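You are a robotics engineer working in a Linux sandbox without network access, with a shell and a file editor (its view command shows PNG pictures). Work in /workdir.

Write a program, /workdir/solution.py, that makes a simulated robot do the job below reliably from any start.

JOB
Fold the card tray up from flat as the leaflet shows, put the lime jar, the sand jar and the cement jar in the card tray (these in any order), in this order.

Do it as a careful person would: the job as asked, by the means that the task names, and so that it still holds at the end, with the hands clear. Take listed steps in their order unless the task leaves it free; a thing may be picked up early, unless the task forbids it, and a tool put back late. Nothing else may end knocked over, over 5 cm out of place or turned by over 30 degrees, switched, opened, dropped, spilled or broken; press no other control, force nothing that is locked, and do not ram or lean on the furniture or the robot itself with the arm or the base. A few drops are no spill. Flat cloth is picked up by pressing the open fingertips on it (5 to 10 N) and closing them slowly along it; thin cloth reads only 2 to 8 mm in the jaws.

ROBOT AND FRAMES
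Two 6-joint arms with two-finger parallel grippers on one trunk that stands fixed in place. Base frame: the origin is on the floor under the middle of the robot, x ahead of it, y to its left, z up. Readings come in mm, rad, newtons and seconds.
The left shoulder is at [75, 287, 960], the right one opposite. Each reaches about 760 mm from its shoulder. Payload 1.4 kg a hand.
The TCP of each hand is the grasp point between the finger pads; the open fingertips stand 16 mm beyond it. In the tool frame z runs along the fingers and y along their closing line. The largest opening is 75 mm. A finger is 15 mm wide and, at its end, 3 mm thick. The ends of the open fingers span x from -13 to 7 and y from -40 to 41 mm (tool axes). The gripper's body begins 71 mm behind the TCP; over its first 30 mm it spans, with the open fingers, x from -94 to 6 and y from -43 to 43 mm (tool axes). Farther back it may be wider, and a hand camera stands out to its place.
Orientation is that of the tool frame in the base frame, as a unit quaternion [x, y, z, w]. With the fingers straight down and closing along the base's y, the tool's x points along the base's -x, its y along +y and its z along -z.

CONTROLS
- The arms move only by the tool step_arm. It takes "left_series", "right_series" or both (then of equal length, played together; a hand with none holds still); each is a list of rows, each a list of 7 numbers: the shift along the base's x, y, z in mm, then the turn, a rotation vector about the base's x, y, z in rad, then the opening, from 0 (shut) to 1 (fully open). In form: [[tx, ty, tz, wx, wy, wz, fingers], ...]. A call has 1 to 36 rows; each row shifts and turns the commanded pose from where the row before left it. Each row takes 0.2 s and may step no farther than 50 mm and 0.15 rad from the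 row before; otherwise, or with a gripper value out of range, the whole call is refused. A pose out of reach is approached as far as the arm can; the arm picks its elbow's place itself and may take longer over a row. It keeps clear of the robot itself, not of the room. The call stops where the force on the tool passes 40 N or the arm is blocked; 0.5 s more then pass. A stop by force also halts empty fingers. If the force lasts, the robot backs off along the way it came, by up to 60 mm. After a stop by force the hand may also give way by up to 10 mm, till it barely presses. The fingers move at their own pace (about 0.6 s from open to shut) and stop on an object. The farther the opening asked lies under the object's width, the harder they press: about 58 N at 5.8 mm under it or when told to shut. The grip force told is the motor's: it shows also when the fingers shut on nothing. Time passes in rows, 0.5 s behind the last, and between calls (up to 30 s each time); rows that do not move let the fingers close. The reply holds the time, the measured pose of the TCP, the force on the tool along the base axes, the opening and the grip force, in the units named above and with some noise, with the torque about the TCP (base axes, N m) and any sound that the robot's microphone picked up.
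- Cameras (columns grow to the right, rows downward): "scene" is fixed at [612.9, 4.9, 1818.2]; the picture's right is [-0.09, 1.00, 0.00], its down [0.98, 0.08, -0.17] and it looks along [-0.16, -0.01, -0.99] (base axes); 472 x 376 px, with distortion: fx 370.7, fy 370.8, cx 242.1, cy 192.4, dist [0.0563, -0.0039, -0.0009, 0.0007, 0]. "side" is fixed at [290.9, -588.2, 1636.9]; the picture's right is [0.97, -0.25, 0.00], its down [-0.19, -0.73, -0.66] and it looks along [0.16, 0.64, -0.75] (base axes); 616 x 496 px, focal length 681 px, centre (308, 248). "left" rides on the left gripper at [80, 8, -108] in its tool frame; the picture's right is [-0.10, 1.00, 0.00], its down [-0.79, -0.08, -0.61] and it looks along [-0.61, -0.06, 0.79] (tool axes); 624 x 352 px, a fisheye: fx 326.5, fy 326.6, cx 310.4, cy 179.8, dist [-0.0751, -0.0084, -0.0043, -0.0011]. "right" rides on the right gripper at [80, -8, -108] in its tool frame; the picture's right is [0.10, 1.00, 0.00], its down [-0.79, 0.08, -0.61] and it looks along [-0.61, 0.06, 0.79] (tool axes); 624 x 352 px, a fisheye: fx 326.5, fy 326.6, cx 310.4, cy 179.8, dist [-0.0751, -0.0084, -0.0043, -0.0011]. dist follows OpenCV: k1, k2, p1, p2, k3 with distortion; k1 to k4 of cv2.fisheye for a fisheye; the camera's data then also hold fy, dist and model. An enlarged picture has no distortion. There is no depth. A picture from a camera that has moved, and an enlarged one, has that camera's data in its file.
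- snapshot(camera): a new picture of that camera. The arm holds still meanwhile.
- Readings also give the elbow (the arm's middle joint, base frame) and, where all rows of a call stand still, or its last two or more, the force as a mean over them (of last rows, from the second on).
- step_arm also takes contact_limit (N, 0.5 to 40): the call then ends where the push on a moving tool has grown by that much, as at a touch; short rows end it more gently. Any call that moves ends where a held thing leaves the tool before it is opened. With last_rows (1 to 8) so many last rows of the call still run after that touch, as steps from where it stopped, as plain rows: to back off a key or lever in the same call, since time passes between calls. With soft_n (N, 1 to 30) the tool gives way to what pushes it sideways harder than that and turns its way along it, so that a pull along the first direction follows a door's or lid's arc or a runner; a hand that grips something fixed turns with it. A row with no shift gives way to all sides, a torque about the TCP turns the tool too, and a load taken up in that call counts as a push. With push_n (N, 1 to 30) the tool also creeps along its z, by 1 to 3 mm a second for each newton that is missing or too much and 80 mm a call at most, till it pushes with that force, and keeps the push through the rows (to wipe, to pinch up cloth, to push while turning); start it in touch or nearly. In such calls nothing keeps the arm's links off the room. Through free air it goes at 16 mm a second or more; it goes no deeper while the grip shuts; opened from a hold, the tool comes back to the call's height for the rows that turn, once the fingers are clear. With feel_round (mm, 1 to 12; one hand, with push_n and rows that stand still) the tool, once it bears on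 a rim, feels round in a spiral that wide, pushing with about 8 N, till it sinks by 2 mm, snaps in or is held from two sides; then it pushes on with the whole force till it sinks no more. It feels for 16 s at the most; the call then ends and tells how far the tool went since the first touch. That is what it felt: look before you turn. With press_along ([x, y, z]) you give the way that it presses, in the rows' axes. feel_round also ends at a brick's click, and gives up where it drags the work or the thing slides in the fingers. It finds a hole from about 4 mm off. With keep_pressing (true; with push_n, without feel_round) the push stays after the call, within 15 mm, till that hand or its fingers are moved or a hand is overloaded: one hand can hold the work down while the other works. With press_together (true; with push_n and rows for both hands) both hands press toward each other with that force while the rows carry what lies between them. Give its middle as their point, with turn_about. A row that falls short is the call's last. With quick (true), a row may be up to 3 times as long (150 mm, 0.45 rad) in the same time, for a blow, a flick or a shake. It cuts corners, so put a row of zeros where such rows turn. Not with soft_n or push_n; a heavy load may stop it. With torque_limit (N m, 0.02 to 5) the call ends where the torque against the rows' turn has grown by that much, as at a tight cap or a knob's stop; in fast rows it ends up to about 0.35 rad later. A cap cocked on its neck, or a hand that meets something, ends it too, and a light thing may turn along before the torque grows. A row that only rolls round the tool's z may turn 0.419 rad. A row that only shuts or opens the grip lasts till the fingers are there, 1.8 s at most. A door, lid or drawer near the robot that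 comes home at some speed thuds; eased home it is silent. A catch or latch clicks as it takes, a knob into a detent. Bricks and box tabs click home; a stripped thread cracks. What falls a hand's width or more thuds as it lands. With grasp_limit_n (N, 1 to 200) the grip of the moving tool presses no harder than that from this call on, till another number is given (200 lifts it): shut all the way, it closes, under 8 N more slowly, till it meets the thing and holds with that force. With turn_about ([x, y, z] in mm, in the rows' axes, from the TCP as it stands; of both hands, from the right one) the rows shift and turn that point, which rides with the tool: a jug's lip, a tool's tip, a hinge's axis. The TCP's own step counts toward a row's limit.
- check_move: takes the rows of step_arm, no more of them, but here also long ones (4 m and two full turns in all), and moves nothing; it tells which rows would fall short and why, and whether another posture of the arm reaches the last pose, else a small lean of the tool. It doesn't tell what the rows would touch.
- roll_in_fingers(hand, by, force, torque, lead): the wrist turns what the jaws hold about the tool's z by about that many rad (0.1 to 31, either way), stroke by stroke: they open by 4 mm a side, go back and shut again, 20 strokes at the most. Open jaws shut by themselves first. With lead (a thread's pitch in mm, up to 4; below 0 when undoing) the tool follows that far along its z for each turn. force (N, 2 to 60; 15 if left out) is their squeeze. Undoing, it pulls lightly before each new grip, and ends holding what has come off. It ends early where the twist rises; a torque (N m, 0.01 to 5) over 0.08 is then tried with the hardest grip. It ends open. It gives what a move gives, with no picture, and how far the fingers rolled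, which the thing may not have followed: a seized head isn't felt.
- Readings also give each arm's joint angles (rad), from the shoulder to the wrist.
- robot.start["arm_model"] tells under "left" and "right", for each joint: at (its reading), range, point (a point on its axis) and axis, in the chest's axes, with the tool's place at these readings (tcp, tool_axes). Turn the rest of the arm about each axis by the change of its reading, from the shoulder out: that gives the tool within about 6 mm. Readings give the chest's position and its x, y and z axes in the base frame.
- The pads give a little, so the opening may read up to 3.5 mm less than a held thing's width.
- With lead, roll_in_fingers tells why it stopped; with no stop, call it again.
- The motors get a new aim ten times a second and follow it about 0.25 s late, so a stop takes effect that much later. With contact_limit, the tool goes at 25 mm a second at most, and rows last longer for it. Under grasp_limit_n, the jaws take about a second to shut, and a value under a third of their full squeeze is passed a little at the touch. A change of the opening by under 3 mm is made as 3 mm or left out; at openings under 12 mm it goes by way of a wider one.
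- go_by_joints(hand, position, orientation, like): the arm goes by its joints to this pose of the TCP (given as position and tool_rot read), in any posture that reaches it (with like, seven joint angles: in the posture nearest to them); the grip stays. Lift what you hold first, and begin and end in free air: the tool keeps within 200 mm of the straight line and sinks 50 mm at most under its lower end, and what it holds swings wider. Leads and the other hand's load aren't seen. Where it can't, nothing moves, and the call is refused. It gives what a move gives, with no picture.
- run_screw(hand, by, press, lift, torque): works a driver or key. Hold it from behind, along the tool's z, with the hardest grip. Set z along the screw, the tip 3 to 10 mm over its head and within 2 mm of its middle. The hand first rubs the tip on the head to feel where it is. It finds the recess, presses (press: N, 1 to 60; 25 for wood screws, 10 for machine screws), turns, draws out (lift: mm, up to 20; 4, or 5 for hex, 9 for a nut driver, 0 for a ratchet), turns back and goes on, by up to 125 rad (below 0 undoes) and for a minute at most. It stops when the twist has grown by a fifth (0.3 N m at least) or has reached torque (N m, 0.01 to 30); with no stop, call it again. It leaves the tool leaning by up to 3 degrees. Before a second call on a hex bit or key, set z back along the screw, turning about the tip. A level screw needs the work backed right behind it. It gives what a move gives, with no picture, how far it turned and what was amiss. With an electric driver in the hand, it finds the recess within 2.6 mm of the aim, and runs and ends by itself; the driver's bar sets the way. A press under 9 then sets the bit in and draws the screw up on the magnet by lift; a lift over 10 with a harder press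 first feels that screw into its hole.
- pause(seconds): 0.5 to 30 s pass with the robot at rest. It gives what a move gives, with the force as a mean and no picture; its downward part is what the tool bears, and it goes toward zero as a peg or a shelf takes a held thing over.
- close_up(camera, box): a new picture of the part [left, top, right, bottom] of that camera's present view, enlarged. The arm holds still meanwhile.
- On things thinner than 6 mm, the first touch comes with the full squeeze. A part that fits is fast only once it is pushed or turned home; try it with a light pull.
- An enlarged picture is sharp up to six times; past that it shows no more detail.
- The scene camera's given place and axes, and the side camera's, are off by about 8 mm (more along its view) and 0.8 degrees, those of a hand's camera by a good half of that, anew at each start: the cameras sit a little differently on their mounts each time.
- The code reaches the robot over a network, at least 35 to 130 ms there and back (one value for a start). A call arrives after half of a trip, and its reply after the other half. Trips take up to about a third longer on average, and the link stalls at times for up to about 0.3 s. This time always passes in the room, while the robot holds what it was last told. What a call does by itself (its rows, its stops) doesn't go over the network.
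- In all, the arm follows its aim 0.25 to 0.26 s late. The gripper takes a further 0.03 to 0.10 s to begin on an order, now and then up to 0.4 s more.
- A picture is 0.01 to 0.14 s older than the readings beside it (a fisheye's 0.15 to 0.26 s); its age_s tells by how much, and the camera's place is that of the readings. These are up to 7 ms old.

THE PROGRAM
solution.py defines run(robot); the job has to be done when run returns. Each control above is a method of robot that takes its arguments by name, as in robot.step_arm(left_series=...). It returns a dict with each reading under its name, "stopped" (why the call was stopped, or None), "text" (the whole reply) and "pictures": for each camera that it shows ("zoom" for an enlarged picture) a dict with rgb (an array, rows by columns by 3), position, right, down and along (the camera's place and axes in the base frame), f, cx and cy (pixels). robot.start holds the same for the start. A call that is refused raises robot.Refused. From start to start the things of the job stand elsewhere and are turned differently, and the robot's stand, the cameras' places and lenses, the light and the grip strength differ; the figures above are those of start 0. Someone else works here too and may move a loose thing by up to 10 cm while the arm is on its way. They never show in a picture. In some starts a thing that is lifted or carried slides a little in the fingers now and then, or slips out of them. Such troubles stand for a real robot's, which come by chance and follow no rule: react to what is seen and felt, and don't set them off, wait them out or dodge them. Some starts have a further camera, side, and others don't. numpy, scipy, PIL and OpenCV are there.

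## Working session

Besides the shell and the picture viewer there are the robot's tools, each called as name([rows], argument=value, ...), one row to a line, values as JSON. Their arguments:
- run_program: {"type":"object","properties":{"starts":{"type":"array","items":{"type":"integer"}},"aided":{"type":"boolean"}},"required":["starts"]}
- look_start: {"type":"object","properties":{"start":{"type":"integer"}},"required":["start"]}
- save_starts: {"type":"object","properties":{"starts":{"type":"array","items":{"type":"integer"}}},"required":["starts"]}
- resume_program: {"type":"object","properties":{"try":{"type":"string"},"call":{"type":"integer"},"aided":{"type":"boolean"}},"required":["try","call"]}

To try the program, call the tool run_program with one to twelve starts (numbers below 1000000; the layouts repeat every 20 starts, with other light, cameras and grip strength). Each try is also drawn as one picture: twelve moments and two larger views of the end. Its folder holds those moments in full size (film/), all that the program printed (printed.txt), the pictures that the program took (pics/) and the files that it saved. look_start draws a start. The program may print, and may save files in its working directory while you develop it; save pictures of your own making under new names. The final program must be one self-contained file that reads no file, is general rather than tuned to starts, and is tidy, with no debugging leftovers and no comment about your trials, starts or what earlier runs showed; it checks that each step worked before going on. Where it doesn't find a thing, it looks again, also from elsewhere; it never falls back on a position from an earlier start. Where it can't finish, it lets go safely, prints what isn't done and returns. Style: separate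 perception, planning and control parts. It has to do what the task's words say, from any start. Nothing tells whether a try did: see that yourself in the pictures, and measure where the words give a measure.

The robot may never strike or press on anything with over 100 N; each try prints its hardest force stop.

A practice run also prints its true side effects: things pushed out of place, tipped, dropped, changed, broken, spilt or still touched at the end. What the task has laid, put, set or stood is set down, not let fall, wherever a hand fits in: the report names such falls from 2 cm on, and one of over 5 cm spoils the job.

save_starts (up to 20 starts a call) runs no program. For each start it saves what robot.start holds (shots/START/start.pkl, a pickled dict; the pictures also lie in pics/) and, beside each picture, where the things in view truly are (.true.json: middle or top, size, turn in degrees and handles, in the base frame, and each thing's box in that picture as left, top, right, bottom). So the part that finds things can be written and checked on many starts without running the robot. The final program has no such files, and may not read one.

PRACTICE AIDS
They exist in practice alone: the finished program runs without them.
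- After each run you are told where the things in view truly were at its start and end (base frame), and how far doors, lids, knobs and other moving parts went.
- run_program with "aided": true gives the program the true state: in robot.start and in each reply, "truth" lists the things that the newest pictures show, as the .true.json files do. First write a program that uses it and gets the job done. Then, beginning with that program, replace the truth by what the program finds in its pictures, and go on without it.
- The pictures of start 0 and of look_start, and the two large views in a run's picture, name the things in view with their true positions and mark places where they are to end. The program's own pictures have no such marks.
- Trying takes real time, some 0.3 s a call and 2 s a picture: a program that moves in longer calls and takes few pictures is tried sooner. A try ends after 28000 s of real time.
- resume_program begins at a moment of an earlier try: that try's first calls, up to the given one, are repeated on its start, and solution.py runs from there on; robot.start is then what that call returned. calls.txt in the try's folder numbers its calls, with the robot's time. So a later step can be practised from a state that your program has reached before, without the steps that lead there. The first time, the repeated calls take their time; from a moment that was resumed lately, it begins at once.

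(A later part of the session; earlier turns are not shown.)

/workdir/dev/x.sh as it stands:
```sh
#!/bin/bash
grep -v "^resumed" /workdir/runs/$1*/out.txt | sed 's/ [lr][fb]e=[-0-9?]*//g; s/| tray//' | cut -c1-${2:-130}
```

run_program(starts=[0,1,3,4,5,6,12,14], aided=true)

```text
start 0: the program ran to its end; ended at 831 s after 515 calls; force stops 5, the hardest at 40 N; side effects: lime jar was let fall 5 cm into its place; picture: runs/072_start0/film.png
truly, at the start (base frame, mm): card tray middle [418.0, 129.0, 741.0], turned -87.0 degrees; lime jar middle [477.0, -167.0, 777.0], turned -102.0 degrees; card tray inside top [422.0, 129.0, 743.0], turned -87.0 degrees; sand jar middle [557.0, -183.0, 777.0], turned -102.0 degrees; cement jar middle [637.0, -199.0, 777.0], turned -102.0 degrees; card tray front wall middle [322.0, 124.0, 741.0], turned to 0.0 degrees (shut 90.0, open 0.0); card tray right front ear middle [331.0, -11.0, 741.0], turned to 0.0 degrees (shut 90.0, open 0.0); card tray left front ear middle [317.0, 258.0, 741.0], turned to 0.0 degrees (shut 90.0, open 0.0); card tray right outer wall middle [425.0, -9.0, 741.0], turned to 0.0 degrees (shut 90.0, open 0.0); card tray left outer wall middle [411.0, 266.0, 741.0], turned to 0.0 degrees (shut 90.0, open 0.0); card tray right wall top middle [427.0, -41.0, 741.0], turned to 0.0 degrees (shut 90.0, open 0.0); card tray left wall top middle [409.0, 298.0, 741.0], turned to 0.0 degrees (shut 90.0, open 0.0); card tray right inner wall middle [428.0, -73.0, 741.0], turned to 0.0 degrees (shut 90.0, open 0.0); card tray back wall middle [514.0, 133.0, 741.0], turned to 0.0 degrees (shut 90.0, open 0.0); card tray left inner wall middle [408.0, 330.0, 741.0], turned to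 0.0 degrees (shut 90.0, open 0.0); card tray right back ear middle [519.0, -1.0, 741.0], turned to 0.0 degrees (shut 90.0, open 0.0)
truly, at the end (base frame, mm): card tray middle [389.0, 65.0, 741.0], turned -90.0 degrees; lime jar middle [468.0, -155.0, 777.0], turned -106.0 degrees; card tray inside top [393.0, 65.0, 743.0], turned -90.0 degrees; sand jar middle [557.0, -183.0, 777.0], turned -102.0 degrees; cement jar middle [637.0, -199.0, 777.0], turned -102.0 degrees; card tray right wall top middle [389.0, -40.0, 800.0], turned to 83.2 degrees (shut 90.0, open 0.0); card tray right back ear middle [426.0, -40.0, 770.0], turned to 89.6 degrees (shut 90.0, open 0.0); card tray right outer wall middle [389.0, -43.0, 771.0], turned to 89.5 degrees (shut 90.0, open 0.0); card tray right inner wall middle [389.0, -36.0, 772.0], turned to 96.1 degrees (shut 90.0, open 0.0); jar tray middle [557.0, -183.0, 745.0], turned -102.0 degrees; card tray right front ear middle [352.0, -40.0, 769.0], turned to 89.6 degrees (shut 90.0, open 0.0); card tray left wall top middle [389.0, 171.0, 800.0], turned to 81.5 degrees (shut 90.0, open 0.0); card tray left outer wall middle [389.0, 174.0, 771.0], turned to 89.6 degrees (shut 90.0, open 0.0); card tray back wall middle [456.0, 65.0, 771.0], turned to 89.3 degrees (shut 90.0, open 0.0); card tray left front ear middle [352.0, 171.0, 769.0], turned to 89.6 degrees (shut 90.0, open 0.0); card tray left inner wall middle [389.0, 167.0, 772.0], turned to 97.7 degrees (shut 90.0, open 0.0)
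truly, parts that move: card tray front wall turns from 90 (shut) to 0 (open) degrees: 0 at the start, 0 to 131.2 on the way, 90.2 at the end; card tray right front ear turns from 90 (shut) to 0 (open) degrees: 0 at the start, -0.1 to 145.6 on the way, 89.6 at the end; card tray left front ear turns from 90 (shut) to 0 (open) degrees: 0 at the start, -0.2 to 143.6 on the way, 89.6 at the end; card tray right outer wall turns from 90 (shut) to 0 (open) degrees: 0 at the start, 0 to 90.9 on the way, 89.5 at the end; card tray left outer wall turns from 90 (shut) to 0 (open) degrees: 0 at the start, 0 to 90.4 on the way, 89.6 at the end; card tray right wall top turns from 90 (shut) to 0 (open) degrees: 0 at the start, -0.2 to 97.8 on the way, 83.2 at the end; card tray left wall top turns from 90 (shut) to 0 (open) degrees: 0 at the start, -0.1 to 92.6 on the way, 81.5 at the end; card tray right inner wall turns from 90 (shut) to 0 (open) degrees: 0 at the start, 0 to 96.9 on the way, 96.1 at the end

start 1: the program ran to its end; ended at 747 s after 455 calls; force stops 0; side effects: none; picture: runs/072_start1/film.png
truly, at the start (base frame, mm): card tray middle [355.0, 174.0, 741.0], turned -85.0 degrees; lime jar middle [428.0, -204.0, 777.0], turned -68.0 degrees; card tray inside top [359.0, 174.0, 743.0], turned -85.0 degrees; sand jar middle [504.0, -174.0, 777.0], turned -68.0 degrees; cement jar middle [580.0, -144.0, 777.0], turned -68.0 degrees; card tray front wall middle [260.0, 165.0, 741.0], turned to 0.0 degrees (shut 90.0, open 0.0); card tray right front ear middle [274.0, 31.0, 741.0], turned to 0.0 degrees (shut 90.0, open 0.0); card tray right outer wall middle [368.0, 37.0, 741.0], turned to 0.0 degrees (shut 90.0, open 0.0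); card tray right wall top middle [371.0, 4.0, 741.0], turned to 0.0 degrees (shut 90.0, open 0.0); card tray back wall middle [450.0, 182.0, 741.0], turned to 0.0 degrees (shut 90.0, open 0.0); card tray right inner wall middle [374.0, -27.0, 741.0], turned to 0.0 degrees (shut 90.0, open 0.0); card tray right back ear middle [461.0, 48.0, 741.0], turned to 0.0 degrees (shut 90.0, open 0.0); card tray left front ear middle [248.0, 299.0, 741.0], turned to 0.0 degrees (shut 90.0, open 0.0); card tray left outer wall middle [342.0, 310.0, 741.0], turned to 0.0 degrees (shut 90.0, open 0.0); card tray left wall top middle [339.0, 343.0, 741.0], turned to 0.0 degrees (shut 90.0, open 0.0); card tray left back ear middle [436.0, 316.0, 741.0], turned to 0.0 degrees (shut 90.0, open 0.0)
truly, at the end (base frame, mm): card tray middle [392.0, 62.0, 741.0], turned -91.0 degrees; lime jar middle [386.0, 9.0, 776.0], turned -17.0 degrees; card tray inside top [396.0, 62.0, 743.0], turned -91.0 degrees; sand jar middle [386.0, 102.0, 776.0], turned -25.0 degrees; cement jar middle [419.0, 62.0, 776.0], turned 20.0 degrees; card tray left wall top middle [394.0, 167.0, 800.0], turned to 80.9 degrees (shut 90.0, open 0.0); card tray left front ear middle [357.0, 168.0, 769.0], turned to 89.6 degrees (shut 90.0, open 0.0); card tray left outer wall middle [394.0, 171.0, 771.0], turned to 89.6 degrees (shut 90.0, open 0.0); card tray left inner wall middle [394.0, 164.0, 772.0], turned to 98.3 degrees (shut 90.0, open 0.0); card tray left back ear middle [431.0, 167.0, 770.0], turned to 89.6 degrees (shut 90.0, open 0.0); jar tray middle [504.0, -174.0, 745.0], turned -68.0 degrees; card tray right wall top middle [391.0, -43.0, 800.0], turned to 81.4 degrees (shut 90.0, open 0.0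); card tray right front ear middle [354.0, -42.0, 769.0], turned to 89.6 degrees (shut 90.0, open 0.0); card tray right outer wall middle [391.0, -46.0, 771.0], turned to 89.6 degrees (shut 90.0, open 0.0)
truly, parts that move: card tray front wall turns from 90 (shut) to 0 (open) degrees: 0 at the start, 0 to 129.1 on the way, 89.8 at the end; card tray right front ear turns from 90 (shut) to 0 (open) degrees: 0 at the start, 0 to 146.4 on the way, 89.6 at the end; card tray right outer wall turns from 90 (shut) to 0 (open) degrees: 0 at the start, 0 to 90.9 on the way, 89.6 at the end; card tray right wall top turns from 90 (shut) to 0 (open) degrees: 0 at the start, -0.1 to 81.4 on the way, 81.4 at the end; card tray back wall turns from 90 (shut) to 0 (open) degrees: 0 at the start, 0 to 154.4 on the way, 89.4 at the end; card tray right inner wall turns from 90 (shut) to 0 (open) degrees: 0 at the start, -0.1 to 99.4 on the way, 97.8 at the end; card tray right back ear turns from 90 (shut) to 0 (open) degrees: 0 at the start, -49.5 to 146.3 on the way, 89.6 at the end; card tray left front ear turns from 90 (shut) to 0 (open) degrees: 0 at the start, 0 to 145 on the way, 89.6 at the end

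start 3: the program ran to its end; ended at 1017 s after 637 calls; force stops 2, the hardest at 40 N; side effects: none; picture: runs/072_start3/film.png
truly, at the start (base frame, mm): card tray middle [415.0, 230.0, 741.0], turned -90.0 degrees; lime jar middle [515.0, -83.0, 777.0], turned 91.0 degrees; card tray inside top [419.0, 230.0, 743.0], turned -90.0 degrees; sand jar middle [433.0, -84.0, 777.0], turned 91.0 degrees; cement jar middle [351.0, -85.0, 777.0], turned 91.0 degrees; jar tray middle [433.0, -84.0, 745.0], turned 91.0 degrees; card tray right inner wall middle [415.0, 28.0, 741.0], turned to 0.0 degrees (shut 90.0, open 0.0); card tray right front ear middle [321.0, 95.0, 741.0], turned to 0.0 degrees (shut 90.0, open 0.0); card tray front wall middle [319.0, 230.0, 741.0], turned to 0.0 degrees (shut 90.0, open 0.0); card tray right wall top middle [415.0, 60.0, 741.0], turned to 0.0 degrees (shut 90.0, open 0.0); card tray right outer wall middle [415.0, 92.0, 741.0], turned to 0.0 degrees (shut 90.0, open 0.0); card tray left front ear middle [321.0, 365.0, 741.0], turned to 0.0 degrees (shut 90.0, open 0.0); card tray right back ear middle [509.0, 95.0, 741.0], turned to 0.0 degrees (shut 90.0, open 0.0); card tray back wall middle [511.0, 230.0, 741.0], turned to 0.0 degrees (shut 90.0, open 0.0); card tray left outer wall middle [415.0, 368.0, 741.0], turned to 0.0 degrees (shut 90.0, open 0.0); card tray left wall top middle [415.0, 400.0, 741.0], turned to 0.0 degrees (shut 90.0, open 0.0)
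truly, at the end (base frame, mm): card tray middle [383.0, 115.0, 741.0], turned -90.0 degrees; lime jar middle [359.0, 58.0, 776.0], turned 135.0 degrees; card tray inside top [387.0, 115.0, 743.0], turned -90.0 degrees; sand jar middle [397.0, 105.0, 776.0], turned 135.0 degrees; cement jar middle [375.0, 156.0, 776.0], turned 136.0 degrees; card tray left wall top middle [383.0, 220.0, 800.0], turned to 82.3 degrees (shut 90.0, open 0.0); card tray left front ear middle [346.0, 220.0, 769.0], turned to 89.6 degrees (shut 90.0, open 0.0); card tray left outer wall middle [383.0, 223.0, 771.0], turned to 89.6 degrees (shut 90.0, open 0.0); card tray left inner wall middle [383.0, 216.0, 772.0], turned to 97.0 degrees (shut 90.0, open 0.0); card tray left back ear middle [420.0, 220.0, 770.0], turned to 89.6 degrees (shut 90.0, open 0.0); card tray front wall middle [317.0, 114.0, 771.0], turned to 90.6 degrees (shut 90.0, open 0.0); jar tray middle [434.0, -84.0, 745.0], turned 91.0 degrees
truly, parts that move: card tray right inner wall turns from 90 (shut) to 0 (open) degrees: 0 at the start, -0.1 to 110.3 on the way, 94.5 at the end; card tray right front ear turns from 90 (shut) to 0 (open) degrees: 0 at the start, 0 to 144 on the way, 89.6 at the end; card tray front wall turns from 90 (shut) to 0 (open) degrees: 0 at the start, -0.1 to 128.5 on the way, 90.6 at the end; card tray right wall top turns from 90 (shut) to 0 (open) degrees: 0 at the start, -0.1 to 85.8 on the way, 84.7 at the end; card tray right outer wall turns from 90 (shut) to 0 (open) degrees: 0 at the start, 0 to 91.1 on the way, 89.5 at the end; card tray left front ear turns from 90 (shut) to 0 (open) degrees: 0 at the start, 0 to 143.2 on the way, 89.6 at the end; card tray right back ear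 turns from 90 (shut) to 0 (open) degrees: 0 at the start, -44.7 to 144.8 on the way, 89.6 at the end; card tray back wall turns from 90 (shut) to 0 (open) degrees: 0 at the start, 0 to 153.2 on the way, 89.4 at the end

start 4: the program ran to its end; ended at 787 s after 479 calls; force stops 3, the hardest at 40 N; side effects: none; picture: runs/072_start4/film.png
truly, at the start (base frame, mm): card tray middle [315.0, 130.0, 741.0], turned -90.0 degrees; lime jar middle [463.0, -250.0, 777.0], turned 79.0 degrees; card tray inside top [319.0, 130.0, 743.0], turned -90.0 degrees; sand jar middle [383.0, -234.0, 777.0], turned 79.0 degrees; cement jar middle [302.0, -219.0, 777.0], turned 79.0 degrees; card tray right outer wall middle [315.0, -8.0, 741.0], turned to 0.0 degrees (shut 90.0, open 0.0); card tray back wall middle [411.0, 130.0, 741.0], turned to 0.0 degrees (shut 90.0, open 0.0); card tray front wall middle [219.0, 130.0, 741.0], turned to 0.0 degrees (shut 90.0, open 0.0); card tray right back ear middle [409.0, -5.0, 741.0], turned to 0.0 degrees (shut 90.0, open 0.0); card tray right wall top middle [315.0, -40.0, 741.0], turned to 0.0 degrees (shut 90.0, open 0.0); card tray right front ear middle [221.0, -5.0, 741.0], turned to 0.0 degrees (shut 90.0, open 0.0); card tray right inner wall middle [315.0, -72.0, 741.0], turned to 0.0 degrees (shut 90.0, open 0.0); card tray left outer wall middle [315.0, 268.0, 741.0], turned to 0.0 degrees (shut 90.0, open 0.0); jar tray middle [383.0, -234.0, 745.0], turned 79.0 degrees; card tray left back ear middle [409.0, 265.0, 741.0], turned to 0.0 degrees (shut 90.0, open 0.0); card tray left front ear middle [221.0, 265.0, 741.0], turned to 0.0 degrees (shut 90.0, open 0.0)
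truly, at the end (base frame, mm): card tray middle [393.0, 62.0, 741.0], turned -92.0 degrees; lime jar middle [408.0, 57.0, 776.0], turned 124.0 degrees; card tray inside top [397.0, 62.0, 743.0], turned -92.0 degrees; sand jar middle [387.0, 5.0, 776.0], turned 79.0 degrees; cement jar middle [390.0, 106.0, 776.0], turned 79.0 degrees; jar tray middle [383.0, -234.0, 745.0], turned 79.0 degrees; card tray left wall top middle [395.0, 167.0, 800.0], turned to 82.7 degrees (shut 90.0, open 0.0); card tray left front ear middle [359.0, 168.0, 769.0], turned to 89.6 degrees (shut 90.0, open 0.0); card tray left outer wall middle [395.0, 170.0, 771.0], turned to 89.6 degrees (shut 90.0, open 0.0); card tray left inner wall middle [395.0, 163.0, 772.0], turned to 96.5 degrees (shut 90.0, open 0.0); card tray left back ear middle [432.0, 166.0, 770.0], turned to 89.6 degrees (shut 90.0, open 0.0); card tray right wall top middle [390.0, -43.0, 800.0], turned to 81.4 degrees (shut 90.0, open 0.0); card tray right front ear middle [353.0, -42.0, 769.0], turned to 89.6 degrees (shut 90.0, open 0.0); card tray right outer wall middle [390.0, -46.0, 771.0], turned to 89.6 degrees (shut 90.0, open 0.0)
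truly, parts that move: card tray right outer wall turns from 90 (shut) to 0 (open) degrees: 0 at the start, 0 to 91.3 on the way, 89.6 at the end; card tray back wall turns from 90 (shut) to 0 (open) degrees: 0 at the start, 0 to 153.8 on the way, 89.4 at the end; card tray front wall turns from 90 (shut) to 0 (open) degrees: 0 at the start, 0 to 133 on the way, 90 at the end; card tray right back ear turns from 90 (shut) to 0 (open) degrees: 0 at the start, -47.2 to 147.2 on the way, 89.6 at the end; card tray right wall top turns from 90 (shut) to 0 (open) degrees: 0 at the start, -0.1 to 86.5 on the way, 81.4 at the end; card tray right front ear turns from 90 (shut) to 0 (open) degrees: 0 at the start, -0.1 to 144.9 on the way, 89.6 at the end; card tray right inner wall turns from 90 (shut) to 0 (open) degrees: 0 at the start, -0.1 to 99.4 on the way, 97.8 at the end; card tray left outer wall turns from 90 (shut) to 0 (open) degrees: 0 at the start, -0.1 to 90.4 on the way, 89.6 at the end

start 5: the program ran to its end; ended at 941 s after 592 calls; force stops 3, the hardest at 40 N; side effects: none; picture: runs/072_start5/film.png
truly, at the start (base frame, mm): card tray middle [365.0, 230.0, 741.0], turned -90.0 degrees; lime jar middle [537.0, -98.0, 777.0], turned 82.0 degrees; card tray inside top [369.0, 230.0, 743.0], turned -90.0 degrees; sand jar middle [456.0, -86.0, 777.0], turned 82.0 degrees; cement jar middle [375.0, -74.0, 777.0], turned 82.0 degrees; card tray front wall middle [269.0, 230.0, 741.0], turned to 0.0 degrees (shut 90.0, open 0.0); card tray right front ear middle [271.0, 95.0, 741.0], turned to 0.0 degrees (shut 90.0, open 0.0); card tray right outer wall middle [365.0, 92.0, 741.0], turned to 0.0 degrees (shut 90.0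, open 0.0); card tray right wall top middle [365.0, 60.0, 741.0], turned to 0.0 degrees (shut 90.0, open 0.0); card tray right inner wall middle [365.0, 28.0, 741.0], turned to 0.0 degrees (shut 90.0, open 0.0); card tray left front ear middle [271.0, 365.0, 741.0], turned to 0.0 degrees (shut 90.0, open 0.0); card tray back wall middle [461.0, 230.0, 741.0], turned to 0.0 degrees (shut 90.0, open 0.0); card tray right back ear middle [459.0, 95.0, 741.0], turned to 0.0 degrees (shut 90.0, open 0.0); card tray left outer wall middle [365.0, 368.0, 741.0], turned to 0.0 degrees (shut 90.0, open 0.0); card tray left wall top middle [365.0, 400.0, 741.0], turned to 0.0 degrees (shut 90.0, open 0.0); card tray left back ear middle [459.0, 365.0, 741.0], turned to 0.0 degrees (shut 90.0, open 0.0)
truly, at the end (base frame, mm): card tray middle [391.0, 120.0, 741.0], turned -90.0 degrees; lime jar middle [532.0, -97.0, 777.0], turned 81.0 degrees; card tray inside top [395.0, 120.0, 743.0], turned -90.0 degrees; sand jar middle [406.0, 116.0, 776.0], turned 83.0 degrees; cement jar middle [388.0, 169.0, 776.0], turned 83.0 degrees; jar tray middle [456.0, -86.0, 745.0], turned 82.0 degrees; card tray right back ear middle [428.0, 15.0, 770.0], turned to 89.6 degrees (shut 90.0, open 0.0); card tray right wall top middle [391.0, 15.0, 800.0], turned to 81.1 degrees (shut 90.0, open 0.0); card tray right outer wall middle [391.0, 12.0, 771.0], turned to 89.6 degrees (shut 90.0, open 0.0); card tray right inner wall middle [391.0, 19.0, 772.0], turned to 98.1 degrees (shut 90.0, open 0.0); card tray right front ear middle [354.0, 15.0, 769.0], turned to 89.6 degrees (shut 90.0, open 0.0); card tray left wall top middle [391.0, 226.0, 800.0], turned to 82.0 degrees (shut 90.0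, open 0.0); card tray left outer wall middle [392.0, 229.0, 771.0], turned to 89.6 degrees (shut 90.0, open 0.0); card tray left front ear middle [355.0, 226.0, 769.0], turned to 89.6 degrees (shut 90.0, open 0.0); card tray left inner wall middle [391.0, 222.0, 772.0], turned to 97.2 degrees (shut 90.0, open 0.0); card tray back wall middle [458.0, 120.0, 771.0], turned to 89.3 degrees (shut 90.0, open 0.0)
truly, parts that move: card tray front wall turns from 90 (shut) to 0 (open) degrees: 0 at the start, 0 to 132.7 on the way, 90.3 at the end; card tray right front ear turns from 90 (shut) to 0 (open) degrees: 0 at the start, 0 to 146.1 on the way, 89.6 at the end; card tray right outer wall turns from 90 (shut) to 0 (open) degrees: 0 at the start, 0 to 90.9 on the way, 89.6 at the end; card tray right wall top turns from 90 (shut) to 0 (open) degrees: 0 at the start, -0.1 to 90.8 on the way, 81.1 at the end; card tray right inner wall turns from 90 (shut) to 0 (open) degrees: 0 at the start, -0.1 to 111.9 on the way, 98.1 at the end; card tray left front ear turns from 90 (shut) to 0 (open) degrees: 0 at the start, 0 to 143.5 on the way, 89.6 at the end; card tray back wall turns from 90 (shut) to 0 (open) degrees: 0 at the start, 0 to 152.3 on the way, 89.3 at the end; card tray right back ear turns from 90 (shut) to 0 (open) degrees: 0 at the start, -41.6 to 146.3 on the way, 89.6 at the end

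start 6: the program ran to its end; ended at 745 s after 447 calls; force stops 0; side effects: none; picture: runs/072_start6/film.png
truly, at the start (base frame, mm): card tray middle [395.0, 126.0, 741.0], turned -88.0 degrees; lime jar middle [486.0, -180.0, 777.0], turned -92.0 degrees; card tray inside top [399.0, 126.0, 743.0], turned -88.0 degrees; sand jar middle [568.0, -183.0, 777.0], turned -92.0 degrees; cement jar middle [650.0, -186.0, 777.0], turned -92.0 degrees; card tray front wall middle [300.0, 123.0, 741.0], turned to 0.0 degrees (shut 90.0, open 0.0); card tray right front ear middle [305.0, -12.0, 741.0], turned to 0.0 degrees (shut 90.0, open 0.0); card tray right outer wall middle [399.0, -12.0, 741.0], turned to 0.0 degrees (shut 90.0, open 0.0); card tray left front ear middle [298.0, 258.0, 741.0], turned to 0.0 degrees (shut 90.0, open 0.0); card tray right wall top middle [400.0, -44.0, 741.0], turned to 0.0 degrees (shut 90.0, open 0.0); card tray right inner wall middle [401.0, -76.0, 741.0], turned to 0.0 degrees (shut 90.0, open 0.0); card tray left outer wall middle [392.0, 263.0, 741.0], turned to 0.0 degrees (shut 90.0, open 0.0); card tray back wall middle [491.0, 128.0, 741.0], turned to 0.0 degrees (shut 90.0, open 0.0); card tray right back ear middle [493.0, -7.0, 741.0], turned to 0.0 degrees (shut 90.0, open 0.0); card tray left wall top middle [391.0, 295.0, 741.0], turned to 0.0 degrees (shut 90.0, open 0.0); card tray left inner wall middle [390.0, 327.0, 741.0], turned to 0.0 degrees (shut 90.0, open 0.0)
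truly, at the end (base frame, mm): card tray middle [388.0, 58.0, 741.0], turned -90.0 degrees; lime jar middle [380.0, 101.0, 776.0], turned -92.0 degrees; card tray inside top [392.0, 58.0, 743.0], turned -90.0 degrees; sand jar middle [401.0, 48.0, 776.0], turned -47.0 degrees; cement jar middle [363.0, 3.0, 776.0], turned -4.0 degrees; card tray left wall top middle [387.0, 163.0, 800.0], turned to 82.6 degrees (shut 90.0, open 0.0); card tray left front ear middle [351.0, 162.0, 769.0], turned to 89.6 degrees (shut 90.0, open 0.0); card tray left outer wall middle [387.0, 166.0, 771.0], turned to 89.6 degrees (shut 90.0, open 0.0); card tray left inner wall middle [387.0, 159.0, 772.0], turned to 96.6 degrees (shut 90.0, open 0.0); card tray left back ear middle [424.0, 163.0, 770.0], turned to 89.6 degrees (shut 90.0, open 0.0); card tray right wall top middle [388.0, -48.0, 800.0], turned to 81.0 degrees (shut 90.0, open 0.0); card tray right front ear middle [352.0, -48.0, 769.0], turned to 89.6 degrees (shut 90.0, open 0.0); card tray right outer wall middle [388.0, -51.0, 771.0], turned to 89.6 degrees (shut 90.0, open 0.0)
truly, parts that move: card tray front wall turns from 90 (shut) to 0 (open) degrees: 0 at the start, 0 to 127.3 on the way, 90.4 at the end; card tray right front ear turns from 90 (shut) to 0 (open) degrees: 0 at the start, 0 to 148.7 on the way, 89.6 at the end; card tray right outer wall turns from 90 (shut) to 0 (open) degrees: 0 at the start, 0 to 91.3 on the way, 89.6 at the end; card tray left front ear turns from 90 (shut) to 0 (open) degrees: 0 at the start, 0 to 143.6 on the way, 89.6 at the end; card tray right wall top turns from 90 (shut) to 0 (open) degrees: 0 at the start, 0 to 99 on the way, 81 at the end; card tray right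 inner wall turns from 90 (shut) to 0 (open) degrees: 0 at the start, 0 to 108.7 on the way, 98.2 at the end; card tray left outer wall turns from 90 (shut) to 0 (open) degrees: 0 at the start, 0 to 90.5 on the way, 89.6 at the end; card tray back wall turns from 90 (shut) to 0 (open) degrees: 0 at the start, 0 to 153.2 on the way, 89.3 at the end

start 12: the program ran to its end; ended at 751 s after 458 calls; force stops 1, the hardest at 40 N; side effects: none; picture: runs/072_start12/film.png
truly, at the start (base frame, mm): card tray middle [415.0, 180.0, 741.0], turned -90.0 degrees; lime jar middle [579.0, -124.0, 777.0], turned 106.0 degrees; card tray inside top [419.0, 180.0, 743.0], turned -90.0 degrees; sand jar middle [500.0, -146.0, 777.0], turned 106.0 degrees; cement jar middle [421.0, -168.0, 777.0], turned 106.0 degrees; card tray front wall middle [319.0, 180.0, 741.0], turned to 0.0 degrees (shut 90.0, open 0.0); card tray right front ear middle [321.0, 45.0, 741.0], turned to 0.0 degrees (shut 90.0, open 0.0); card tray left front ear middle [321.0, 315.0, 741.0], turned to 0.0 degrees (shut 90.0, open 0.0); card tray right outer wall middle [415.0, 42.0, 741.0], turned to 0.0 degrees (shut 90.0, open 0.0); card tray right wall top middle [415.0, 10.0, 741.0], turned to 0.0 degrees (shut 90.0, open 0.0); card tray left outer wall middle [415.0, 318.0, 741.0], turned to 0.0 degrees (shut 90.0, open 0.0); card tray right inner wall middle [415.0, -22.0, 741.0], turned to 0.0 degrees (shut 90.0, open 0.0); card tray back wall middle [511.0, 180.0, 741.0], turned to 0.0 degrees (shut 90.0, open 0.0); card tray left wall top middle [415.0, 350.0, 741.0], turned to 0.0 degrees (shut 90.0, open 0.0); card tray right back ear middle [509.0, 45.0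, 741.0], turned to 0.0 degrees (shut 90.0, open 0.0); card tray left inner wall middle [415.0, 382.0, 741.0], turned to 0.0 degrees (shut 90.0, open 0.0)
truly, at the end (base frame, mm): card tray middle [388.0, 60.0, 741.0], turned -90.0 degrees; lime jar middle [416.0, 52.0, 776.0], turned 151.0 degrees; card tray inside top [392.0, 60.0, 743.0], turned -90.0 degrees; sand jar middle [381.0, 7.0, 776.0], turned 151.0 degrees; cement jar middle [383.0, 102.0, 776.0], turned 150.0 degrees; card tray left wall top middle [388.0, 165.0, 800.0], turned to 80.2 degrees (shut 90.0, open 0.0); card tray left front ear middle [351.0, 165.0, 769.0], turned to 89.6 degrees (shut 90.0, open 0.0); card tray left outer wall middle [388.0, 168.0, 771.0], turned to 89.6 degrees (shut 90.0, open 0.0); card tray left inner wall middle [388.0, 161.0, 772.0], turned to 99.0 degrees (shut 90.0, open 0.0); card tray left back ear middle [425.0, 165.0, 770.0], turned to 89.6 degrees (shut 90.0, open 0.0); jar tray middle [500.0, -146.0, 745.0], turned 106.0 degrees; card tray right wall top middle [388.0, -45.0, 800.0], turned to 81.4 degrees (shut 90.0, open 0.0); card tray right front ear middle [352.0, -45.0, 769.0], turned to 89.6 degrees (shut 90.0, open 0.0); card tray right outer wall middle [388.0, -49.0, 771.0], turned to 89.6 degrees (shut 90.0, open 0.0)
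truly, parts that move: card tray front wall turns from 90 (shut) to 0 (open) degrees: 0 at the start, 0 to 129.5 on the way, 90.5 at the end; card tray right front ear turns from 90 (shut) to 0 (open) degrees: 0 at the start, 0 to 146.8 on the way, 89.6 at the end; card tray left front ear turns from 90 (shut) to 0 (open) degrees: 0 at the start, 0 to 146.3 on the way, 89.6 at the end; card tray right outer wall turns from 90 (shut) to 0 (open) degrees: 0 at the start, 0 to 90.9 on the way, 89.6 at the end; card tray right wall top turns from 90 (shut) to 0 (open) degrees: 0 at the start, -0.1 to 85.4 on the way, 81.4 at the end; card tray left outer wall turns from 90 (shut) to 0 (open) degrees: 0 at the start, 0 to 90.4 on the way, 89.6 at the end; card tray right inner wall turns from 90 (shut) to 0 (open) degrees: 0 at the start, -0.1 to 99.4 on the way, 97.8 at the end; card tray back wall turns from 90 (shut) to 0 (open) degrees: 0 at the start, 0 to 153.8 on the way, 89.3 at the end

start 14: the program ran to its end; ended at 777 s after 466 calls; force stops 1, the hardest at 40 N; side effects: none; picture: runs/072_start14/film.png
truly, at the start (base frame, mm): card tray middle [401.0, 73.0, 741.0], turned -84.0 degrees; lime jar middle [338.0, -217.0, 777.0], turned -101.0 degrees; card tray inside top [405.0, 74.0, 743.0], turned -84.0 degrees; sand jar middle [419.0, -233.0, 777.0], turned -101.0 degrees; cement jar middle [500.0, -249.0, 777.0], turned -101.0 degrees; jar tray middle [419.0, -233.0, 745.0], turned -101.0 degrees; card tray front wall middle [306.0, 63.0, 741.0], turned to 0.0 degrees (shut 90.0, open 0.0); card tray right inner wall middle [423.0, -127.0, 741.0], turned to 0.0 degrees (shut 90.0, open 0.0); card tray left front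 ear middle [293.0, 197.0, 741.0], turned to 0.0 degrees (shut 90.0, open 0.0); card tray right wall top middle [419.0, -95.0, 741.0], turned to 0.0 degrees (shut 90.0, open 0.0); card tray left outer wall middle [387.0, 210.0, 741.0], turned to 0.0 degrees (shut 90.0, open 0.0); card tray right front ear middle [322.0, -71.0, 741.0], turned to 0.0 degrees (shut 90.0, open 0.0); card tray left wall top middle [383.0, 242.0, 741.0], turned to 0.0 degrees (shut 90.0, open 0.0); card tray right outer wall middle [416.0, -63.0, 741.0], turned to 0.0 degrees (shut 90.0, open 0.0); card tray back wall middle [496.0, 84.0, 741.0], turned to 0.0 degrees (shut 90.0, open 0.0); card tray left inner wall middle [380.0, 274.0, 741.0], turned to 0.0 degrees (shut 90.0, open 0.0)
truly, at the end (base frame, mm): card tray middle [392.0, 63.0, 741.0], turned -90.0 degrees; lime jar middle [387.0, 106.0, 776.0], turned -104.0 degrees; card tray inside top [396.0, 63.0, 743.0], turned -90.0 degrees; sand jar middle [416.0, 58.0, 776.0], turned -88.0 degrees; cement jar middle [370.0, 17.0, 776.0], turned -56.0 degrees; jar tray middle [419.0, -233.0, 745.0], turned -101.0 degrees; card tray left wall top middle [391.0, 168.0, 800.0], turned to 83.0 degrees (shut 90.0, open 0.0); card tray left front ear middle [355.0, 168.0, 769.0], turned to 89.6 degrees (shut 90.0, open 0.0); card tray left outer wall middle [391.0, 172.0, 771.0], turned to 89.6 degrees (shut 90.0, open 0.0); card tray left inner wall middle [391.0, 165.0, 772.0], turned to 96.2 degrees (shut 90.0, open 0.0); card tray left back ear middle [428.0, 169.0, 770.0], turned to 89.6 degrees (shut 90.0, open 0.0); card tray right wall top middle [393.0, -42.0, 800.0], turned to 81.7 degrees (shut 90.0, open 0.0); card tray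 right front ear middle [356.0, -42.0, 769.0], turned to 89.6 degrees (shut 90.0, open 0.0)
truly, parts that move: card tray front wall turns from 90 (shut) to 0 (open) degrees: 0 at the start, 0 to 131.4 on the way, 89.8 at the end; card tray right inner wall turns from 90 (shut) to 0 (open) degrees: 0 at the start, -0.1 to 111.1 on the way, 97.5 at the end; card tray left front ear turns from 90 (shut) to 0 (open) degrees: 0 at the start, 0 to 146.4 on the way, 89.6 at the end; card tray right wall top turns from 90 (shut) to 0 (open) degrees: 0 at the start, -0.1 to 87.7 on the way, 81.7 at the end; card tray left outer wall turns from 90 (shut) to 0 (open) degrees: 0 at the start, 0 to 90.5 on the way, 89.6 at the end; card tray right front ear turns from 90 (shut) to 0 (open) degrees: 0 at the start, 0 to 145.9 on the way, 89.6 at the end; card tray left wall top turns from 90 (shut) to 0 (open) degrees: 0 at the start, -0.1 to 93.5 on the way, 83 at the end; card tray right outer wall turns from 90 (shut) to 0 (open) degrees: 0 at the start, 0 to 91.5 on the way, 89.6 at the end
```

```bash
cd /workdir && bash dev/o.sh 072 | cut -c1-900
```

```text
-- 072_start0
[0 the blank] [6 left arm] [48 right arm] [90 the table] spots [400,133] [357,160] [390,60]  [97 back wall] STOP142 force; 
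## 142 raising a wall: stopped in row 9 (left hand): the force on the tool passed its limit at 40 N (the readi
 STOP153 force; 
## 153 raising a wall: stopped in row 8 (left hand): the force on the tool passed its limit at 40 N (the readi
 STOP163 glide; [188 front wall] STOP232 force; 
## 232 raising a wall: stopped in row 7 (left hand): the force on the tool passed its limit at 40 N (the readi
 STOP242 force; 
## 242 raising a wall: stopped in row 8 (left hand): the force on the tool passed its limit at 40 N (the readi
 STOP253 glide; STOP269 force; [276 right end]  327 heard: click, click; STOP327 glide; [335 left end] STOP387 glide;  389 heard: click, click; STOP389 glide; [396 the tray] 
L 419 None | err [386,59,0] F=90 B=89 rfe=90 rbe=90? ro=90 rt=83 ri=96 lfe=90 lbe=90 lo=90 lt=82 li=98
## 426 put the jars in the tray: the left camera does not see the tray
L 451 None | err [386,59,0] F=90 B=89 rfe=90 rbe=90? ro=90 rt=83 ri=96 lfe=90 lbe=90 lo=90 lt=82 li=98
## 458 put the jars in the tray: the left camera does not see the tray
 STOP478 glide; 
## 478 put the jars in the tray: stopped in row 6 (right hand): the held thing left the tool; the commanded po
L 504 None | err [386,59,0] F=90 B=89 rfe=90 rbe=90? ro=90 rt=83 ri=96 lfe=90 lbe=90 lo=90 lt=82 li=98
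## 511 put the jars in the tray: the left camera does not see the tray
 FAILED put the jars in the tray
-- 072_start1
[0 the blank] [6 left arm] [48 right arm] [89 the table] spots [400,171] [350,155] [390,60]  [96 back wall] STOP139 glide; [162 front wall] [215 right end] STOP265 glide;  268 heard: click, click; STOP268 glide; [275 left end] L322 [1.0, -2.7, -0.2] li=16/0; STOP326 glide;  328 heard: click, click; [334 the tray] STOP383 glide; 
## 383 put the jars in the tray: stopped in row 5 (right hand): the held thing left the tool; the commanded po
 DONE 455 747.2
-- 072_start12
[0 the blank] [6 left arm] [46 right arm] [91 the table] spots [400,178] [355,183] [390,60]  [98 back wall] STOP141 glide; [166 front wall] STOP210 force; 
## 210 raising a wall: stopped in row 10 (left hand): the force on the tool passed its limit at 40 N (the read
 STOP220 glide; [244 right end] L284 [-4.5, -14.8, 0.4] rt=0/23 F=89/84;  293 heard: click, click; [299 left end] STOP351 glide;  353 heard: click, click; STOP353 glide; [361 the tray] L412 [0.5, -5.7, 0.2] ; DONE 458 750.9
-- 072_start14
[0 the blank] [6 left arm] [48 right arm] [92 the table] spots [400,84] [350,130] [390,60]  [100 back wall] [170 front wall] STOP212 force; 
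## 212 raising a wall: stopped in row 11 (left hand): the force on the tool passed its limit at 40 N (the read
 [245 right end] STOP296 glide;  300 heard: click, click; [306 left end] STOP360 glide;  362 heard: click, click; [369 the tray] L393 [-0.9, -5.9, 0.2] ; L421 [-1.6, -7.0, -0.0] ; L450 [-0.7, -6.8, 0.1] ; DONE 466 776.5
-- 072_start3
[0 the blank] [7 left arm] [47 right arm] [91 the table] spots [400,229] [360,246] [390,114]  [98 back wall] STOP141 glide; [165 front wall] STOP284 force; 
## 284 raising a wall: stopped in row 3 (left hand): the force on the tool passed its limit at 40 N (the readi
## 298 fold up the front wall: the wall does not come up
 STOP339 force; 
## 339 raising a wall: stopped in row 10 (left hand): the force on the tool passed its limit at 40 N (the read
 STOP351 glide; [373 right end] STOP423 glide; STOP424 glide; STOP428 glide;  432 heard: click, click; STOP432 glide; [439 left end] STOP492 glide; STOP494 glide;  498 heard: click, click; [505 the tray] 
L 589 None | err [385,114,-1] F=91 B=89 rfe=90 rbe=90 ro=90 rt=85 ri=94 lfe=90 lbe=90? lo=90 lt=82 li=97
## 596 put the jars in the tray: the left camera does not see the tray
 DONE 637 1016.3
-- 072_start4
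[0 the blank] [6 left arm] [47 right arm] [89 the table] spots [400,125] [350,130] [390,60]  [96 back wall] STOP139 force; 
## 139 raising a wall: stopped in row 9 (left hand): the force on the tool passed its limit at 40 N (the readi
 STOP149 force; 
## 149 raising a wall: stopped in row 9 (left hand): the force on the tool passed its limit at 40 N (the readi
 STOP159 glide; [183 front wall] STOP226 force; 
## 226 raising a wall: stopped in row 9 (left hand): the force on the tool passed its limit at 40 N (the readi
 STOP236 glide; [258 right end] L300 [-4.8, -13.8, -0.1] rt=0/24;  309 heard: click, click; [316 left end] STOP368 glide; STOP370 glide;  372 heard: click, click; [379 the tray] DONE 479 787.0
-- 072_start5
[0 the blank] [7 left arm] [52 right arm] [96 the table] spots [400,229] [350,256] [390,124]  [103 back wall] STOP145 glide; [169 front wall] STOP176 force; 
## 176 raising a wall: stopped in row 4 (left hand): the force on the tool passed its limit at 40 N (the readi
 STOP221 force; 
## 221 raising a wall: stopped in row 13 (left hand): the force on the tool passed its limit at 40 N (the read
 STOP231 force; 
## 231 raising a wall: stopped in row 10 (left hand): the force on the tool passed its limit at 40 N (the read
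 [264 right end] STOP312 glide; STOP314 glide; STOP316 glide; STOP323 glide;  327 heard: click, click; [335 left end] L384 [0.7, -2.9, -0.6] li=15/0; STOP388 glide; STOP391 glide; STOP392 glide; STOP396 glide;  400 heard: click, click; [406 the tray] 
L 487 None | err [392,119,1] F=90 B=89 rfe=90 rbe=90 ro=90 rt=81 ri=98 lfe=90 lbe=90? lo=90 lt=82 li=97
## 494 put the jars in the tray: the left camera does not see the tray
L 517 None | err [392,119,1] F=90 B=89 rfe=90 rbe=90 ro=90 rt=81 ri=98 lfe=90 lbe=90? lo=90 lt=82 li=97
## 524 put the jars in the tray: the left camera does not see the tray
L 548 None | err [392,119,1] F=90 B=89 rfe=90 rbe=90 ro=90 rt=81 ri=98 lfe=90 lbe=90? lo=90 lt=82 li=97
## 555 put the jars in the tray: the left camera does not see the tray
L 581 None | err [392,119,1] F=90 B=89 rfe=90 rbe=90 ro=90 rt=81 ri=98 lfe=90 lbe=90? lo=90 lt=82 li=97
## 588 put the jars in the tray: the left camera does not see the tray
 FAILED put the jars in the tray
-- 072_start6
[0 the blank] [6 left arm] [47 right arm] [92 the table] spots [400,125] [350,149] [390,60]  [99 back wall] L113 [-1.2, 1.9, 0.5] B=18/9; STOP142 glide; [166 front wall] STOP209 glide; [232 right end] L272 [-4.0, -14.9, 0.4] rt=0/24; STOP281 glide;  283 heard: click, click; [289 left end] STOP341 glide;  344 heard: click, click; [350 the tray] DONE 447 744.9
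```

```bash
cd /workdir && cat dev/lk.py && python3 dev/lk.py 072_start0:419 072_start5:487 072_start3:589 072_start14:421 2>&1 | tail; for s in 0 1; do echo; awk '/put the jars/{p=1} p' runs/072_start$s/out.txt | sed 's/| tray.*//; s/ F=.*//' | cut -c1-150 | sed -n 1,70p; done
```

```text
import sys,pickle,json,glob,time
exec(''.join(open('/workdir/src/'+f).read() for f in('a_base.py','b_see.py','c_see2.py')))
def load(run):
    return {l['n']:l for l in pickle.load(open(glob.glob(f'/workdir/runs/{run}*/looks.pkl')[0],'rb'))}
def view(l): return View(l['pic'],Frame(*l['frame']))
def draw(l,got='got',card=False):
    v=view(l); im=np.ascontiguousarray(v.rgb[...,::-1].astype(np.uint8))
    if card: im=cv2.cvtColor((v.cardness*127+127).astype(np.uint8),cv2.COLOR_GRAY2BGR)
    for t,c in((l['true'],(0,255,0)),(l['got'] if got=='got' else got and vars(got),(0,0,255))):
        if t:
            for p in contour(v,Tray(**t))[2]:
                if np.abs(p).max()<2000: cv2.circle(im,tuple(np.round(p).astype(int).tolist()),1,c,-1)
    cv2.putText(im,str(l['n']),(5,20),0,.6,(255,0,255),2)
    return cv2.resize(im,(624,int(im.shape[0]*624/im.shape[1])))[:500]
def show(ims,cols=2):
    H=max(i.shape[0] for i in ims); ims=[cv2.copyMakeBorder(i,0,H-i.shape[0],0,624-i.shape[1],0) for i in ims]
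    while len(ims)%cols: ims.append(ims[0]*0)
    cv2.imwrite('/workdir/pics/m.png',np.vstack([np.hstack(ims[k:k+cols]) for k in range(0,len(ims),cols)]))
if __name__=='__main__':
    ims=[]
    for a in sys.argv[1:]:
        if a.endswith('.png'): ims.append(cv2.imread(a)); continue
        r,n,*c=a.split(':'); ims.append(draw(load(r)[int(n)],card=bool(c)))
    show(ims)

== 396 put the jars in the tray t 662.6
 . 397 release r [-69,-74,8] d[-1,-1,-1] F[2,4,-3] w2.0/58 
 . 398 release r [-67,-74,9] d[0,-1,0] F[-2,-2,0] w49.9/0 
 . 399 release r [-69,-74,107] d[-1,0,-2] F[-1,0,3] w49.9/0 
L 404 [388,60,0]
 . 408 take_jar r [85,-261,114] d[-2,1,1] F[8,1,1] w68.7/0 
J 410 lime [473,-168,741] [-0.8  4.7 -2.7]
 . 411 take_jar r [85,-239,76] d[0,1,0] F[3,1,-2] w68.7/0 
J 413 lime [473,-170,743] [-0.9  3.  -1. ]
 . 414 take_jar r [85,-225,45] d[0,0,-1] F[0,0,-1] w68.7/0 
 . 415 take_jar r [84,-225,43] d[-1,-1,-3] F[-1,0,-2] w43.5/57 
 . 416 move_jar r [85,-226,128] d[0,-1,-3] F[1,1,1] w43.5/57 
 . 417 move_jar r [-7,52,126] d[-1,-3,-5] F[6,6,2] w43.5/57 
L 419 None | err [386,59,0]
 . 420 move_jar r [-5,54,129] d[1,-1,-3] F[2,2,2] w43.5/57 
 . 421 set_jar_down r [87,-225,132] d[2,-1,1] F[7,1,2] w43.5/57 
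 . 423 set_jar_down r [84,-225,64] d[-1,0,0] F[0,1,0] w43.5/57 
 . 424 set_jar_down r [84,-225,44] d[-1,0,1] F[3,0,0] w43.5/57 
 . 425 set_jar_down r [83,-225,44] d[-1,0,1] F[2,0,1] w64.4/0 
 . 426 set_jar_down r [87,-225,119] d[2,0,2] F[-2,0,1] w64.4/0 
## 426 put the jars in the tray: the left camera does not see the tray
L 435 [388,60,0]
L 436 [388,60,0]
 . 440 take_jar r [64,-250,112] d[0,2,-1] F[7,1,1] w69.0/0 
J 442 lime [473,-169,741] [ 1.3  2.2 -2.6]
 . 443 take_jar r [75,-239,77] d[-1,-2,0] F[1,0,-1] w69.0/0 
J 445 lime [472,-169,743] [ 1.   1.7 -0.8]
 . 446 take_jar r [87,-225,46] d[-1,1,0] F[4,1,-1] w69.0/0 
 . 447 take_jar r [90,-224,47] d[2,1,0] F[2,1,-1] w43.5/57 
 . 448 move_jar r [84,-226,126] d[-4,-1,-5] F[2,0,4] w43.5/57 
 . 449 move_jar r [-9,54,127] d[-3,-2,-4] F[-4,-3,1] w43.5/57 
L 451 None | err [386,59,0]
 . 452 move_jar r [-7,57,132] d[-1,1,0] F[-2,-2,2] w43.5/58 
 . 453 set_jar_down r [88,-225,131] d[0,0,-1] F[0,0,1] w43.5/58 
 . 455 set_jar_down r [86,-227,65] d[-2,-1,1] F[3,1,-1] w43.5/58 
 . 456 set_jar_down r [89,-225,52] d[1,0,8] F[2,0,-4] w43.5/58 
 . 457 set_jar_down r [89,-225,52] d[1,0,8] F[-1,0,0] w63.5/0 
 . 458 set_jar_down r [90,-224,121] d[2,1,4] F[3,1,2] w63.5/0 
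## 458 put the jars in the tray: the left camera does not see the tray
L 465 [388,60,0]
L 466 [388,60,0]
 . 470 take_jar r [62,-253,112] d[-1,0,-1] F[-2,-1,0] w68.7/0 
J 472 lime [471,-169,742] [ 0.9  2.3 -2.2]
 . 473 take_jar r [75,-239,77] d[0,-1,0] F[3,2,0] w68.7/0 
J 475 lime [470,-170,742] [-0.1  2.1 -1.6]
 . 476 take_jar r [86,-226,46] d[0,0,0] F[3,1,0] w68.7/0 
 . 477 take_jar r [88,-225,46] d[2,1,0] F[0,1,-1] w43.5/58 
  ! STOP 478 stopped in row 6 (right hand): the held thing left the tool; the commanded pose is now the measured one
 . 478 move_jar r [85,-226,128] d[0,0,0] F[-2,0,1] w0.0/44 
## 478 put the jars in the tray: stopped in row 6 (right hand): the held thing left the tool; the commanded pose is now the measured one
L 486 [388,60,0]
L 487 [388,60,0]
 . 492 take_jar r [59,-243,114] d[1,1,1] F[-1,0,-1] w69.0/0 
J 495 lime [467,-160,742] [ 1.4  2.3 -2.2]
 . 496 take_jar r [71,-229,78] d[1,0,1] F[2,1,-2] w69.0/0 
J 498 lime [466,-161,743] [ 0.7  1.8 -1.3]
 . 499 take_jar r [79,-218,44] d[-3,0,-2] F[2,1,0] w69.0/0 
 . 500 take_jar r [80,-218,44] d[-2,-1,-2] F[2,1,0] w43.5/58 
 . 501 move_jar r [77,-220,126] d[-5,-3,-5] F[1,-1,3] w43.5/58 
 . 502 move_jar r [-11,52,125] d[-5,-4,-6] F[4,4,3] w43.5/57 
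L 504 None | err [386,59,0]
 . 505 move_jar r [-6,56,129] d[0,1,-2] F[5,5,2] w43.5/58 
 . 506 set_jar_down r [81,-216,132] d[-1,2,1] F[4,2,2] w43.5/58 
 . 508 set_jar_down r [81,-218,63] d[0,-1,-1] F[-4,0,0] w43.5/58 
 . 509 set_jar_down r [81,-218,44] d[-1,-1,1] F[0,0,0] w43.5/58 
 . 510 set_jar_down r [82,-218,45] d[0,-1,2] F[1,0,-1] w63.5/0 
 . 511 set_jar_down r [85,-217,119] d[3,0,3] F[1,-1,1] w63.5/0 
## 511 put the jars in the tray: the left camera does not see the tray
FAILED put the jars in the tray

== 334 put the jars in the tray t 581.1
 . 335 release r [-68,-75,8] d[1,-1,-1] F[2,4,-2] w2.2/54 
 . 336 release r [-70,-74,8] d[-1,-1,-1] F[0,0,-2] w50.2/0 
 . 337 release r [-71,-73,108] d[-3,0,-1] F[0,0,2] w50.2/0 
L 343 [392,60,-1]
 . 347 take_jar r [94,-257,116] d[0,0,3] F[3,2,1] w67.2/0 
J 349 sand [498,-177,743] [-2.7 -0.  -1.5]
 . 350 take_jar r [101,-243,75] d[-2,0,-2] F[3,1,-1] w67.2/0 
J 352 sand [498,-178,743] [-3.  -1.2 -0.5]
 . 353 take_jar r [115,-232,48] d[1,1,1] F[3,1,-1] w67.2/0 
 . 354 take_jar r [118,-231,47] d[4,1,0] F[2,0,0] w43.9/53 
 . 355 move_jar r [111,-232,126] d[-3,0,-6] F[6,2,4] w43.9/53 
 . 356 move_jar r [-8,53,126] d[-2,-3,-6] F[8,7,3] w43.9/53 
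L 358 [388,55,-1]
 . 359 set_jar_down r [-5,56,128] d[1,0,-4] F[-1,-2,2] w43.9/54 
 . 361 set_jar_down r [-8,54,66] d[-2,-2,2] F[-2,0,0] w43.9/54 
 . 362 set_jar_down r [-7,55,47] d[-1,-1,4] F[-1,-1,0] w43.9/54 
 . 363 set_jar_down r [-7,55,47] d[-1,-1,4] F[1,1,0] w63.8/0 
 . 364 set_jar_down r [-4,59,125] d[2,4,9] F[-1,-1,1] w63.8/0 
L 371 [393,60,-1]
 . 375 take_jar r [27,-277,118] d[2,2,0] F[2,1,0] w67.0/0 
J 377 lime [422,-206,741] [-3.3  0.9 -3.1]
 . 378 take_jar r [27,-271,76] d[-2,-1,-2] F[-1,0,-2] w67.0/0 
J 380 lime [422,-207,742] [-3.1  0.1 -1.9]
 . 381 take_jar r [34,-263,46] d[-2,1,1] F[0,1,-1] w67.0/0 
 . 382 take_jar r [34,-263,43] d[-1,1,-1] F[-1,-1,-1] w43.7/54 
  ! STOP 383 stopped in row 5 (right hand): the held thing left the tool; the commanded pose is now the measured one
 . 383 move_jar r [36,-263,108] d[0,0,0] F[0,0,1] w0.0/42 
## 383 put the jars in the tray: stopped in row 5 (right hand): the held thing left the tool; the commanded pose is now the measured one
L 393 [392,60,-1]
L 394 [392,60,-1]
 . 398 take_jar r [26,-275,118] d[-2,1,-1] F[-3,0,0] w69.1/0 
J 401 lime [424,-204,741] [-3.8  0.2 -3. ]
 . 402 take_jar r [30,-269,78] d[-2,-2,0] F[-1,1,-1] w69.1/0 
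J 404 lime [424,-204,742] [-3.5  0.5 -2.4]
 . 405 take_jar r [39,-263,44] d[0,-2,0] F[-6,0,0] w69.1/0 
 . 406 take_jar r [38,-262,43] d[-1,-2,-1] F[0,1,-1] w43.7/53 
 . 407 move_jar r [38,-262,128] d[-1,-1,-1] F[2,-1,4] w43.7/53 
 . 408 move_jar r [-6,-49,127] d[0,-2,-3] F[4,3,3] w43.7/53 
L 410 [389,55,-1]
 . 411 set_jar_down r [-6,-48,129] d[0,-1,-1] F[-5,-4,0] w43.7/53 
 . 413 set_jar_down r [-6,-47,66] d[0,0,3] F[3,1,0] w43.7/54 
 . 414 set_jar_down r [-8,-47,45] d[-2,0,2] F[1,0,0] w43.7/54 
 . 415 set_jar_down r [-7,-47,45] d[-1,0,3] F[-2,0,1] w63.6/0 
 . 416 set_jar_down r [-6,-44,121] d[0,2,5] F[0,0,2] w63.6/0 
L 425 [392,60,-1]
 . 429 take_jar r [163,-205,114] d[3,0,1] F[7,2,0] w69.6/0 
J 431 cement [574,-149,743] [-2.6 -2.2 -1.4]
 . 432 take_jar r [175,-206,80] d[1,1,2] F[7,2,0] w69.6/0 
J 434 cement [575,-151,743] [-1.8 -4.7 -0.7]
 . 435 take_jar r [188,-209,43] d[-4,0,-4] F[8,2,-1] w69.6/0 
 . 436 take_jar r [189,-208,43] d[-3,1,-3] F[1,-1,0] w43.9/53 
 . 437 move_jar r [184,-211,121] d[-8,-2,-10] F[-5,-2,1] w43.9/54 
 . 438 move_jar r [22,3,124] d[-6,-3,-7] F[-3,-2,1] w43.9/53 
L 440 [389,57,-1]
 . 441 set_jar_down r [27,7,127] d[-1,2,-4] F[2,0,1] w43.9/54 
 . 443 set_jar_down r [26,6,70] d[-2,0,5] F[-3,-3,1] w43.9/53 
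 . 444 set_jar_down r [27,5,49] d[-1,0,5] F[1,-1,0] w43.9/53 
 . 445 set_jar_down r [28,6,48] d[0,1,5] F[-2,-1,-1] w63.8/0 
 . 446 set_jar_down r [31,9,125] d[3,3,9] F[1,0,1] w63.8/0 
L 454 [393,61,-1]
DONE 455 747.2
```

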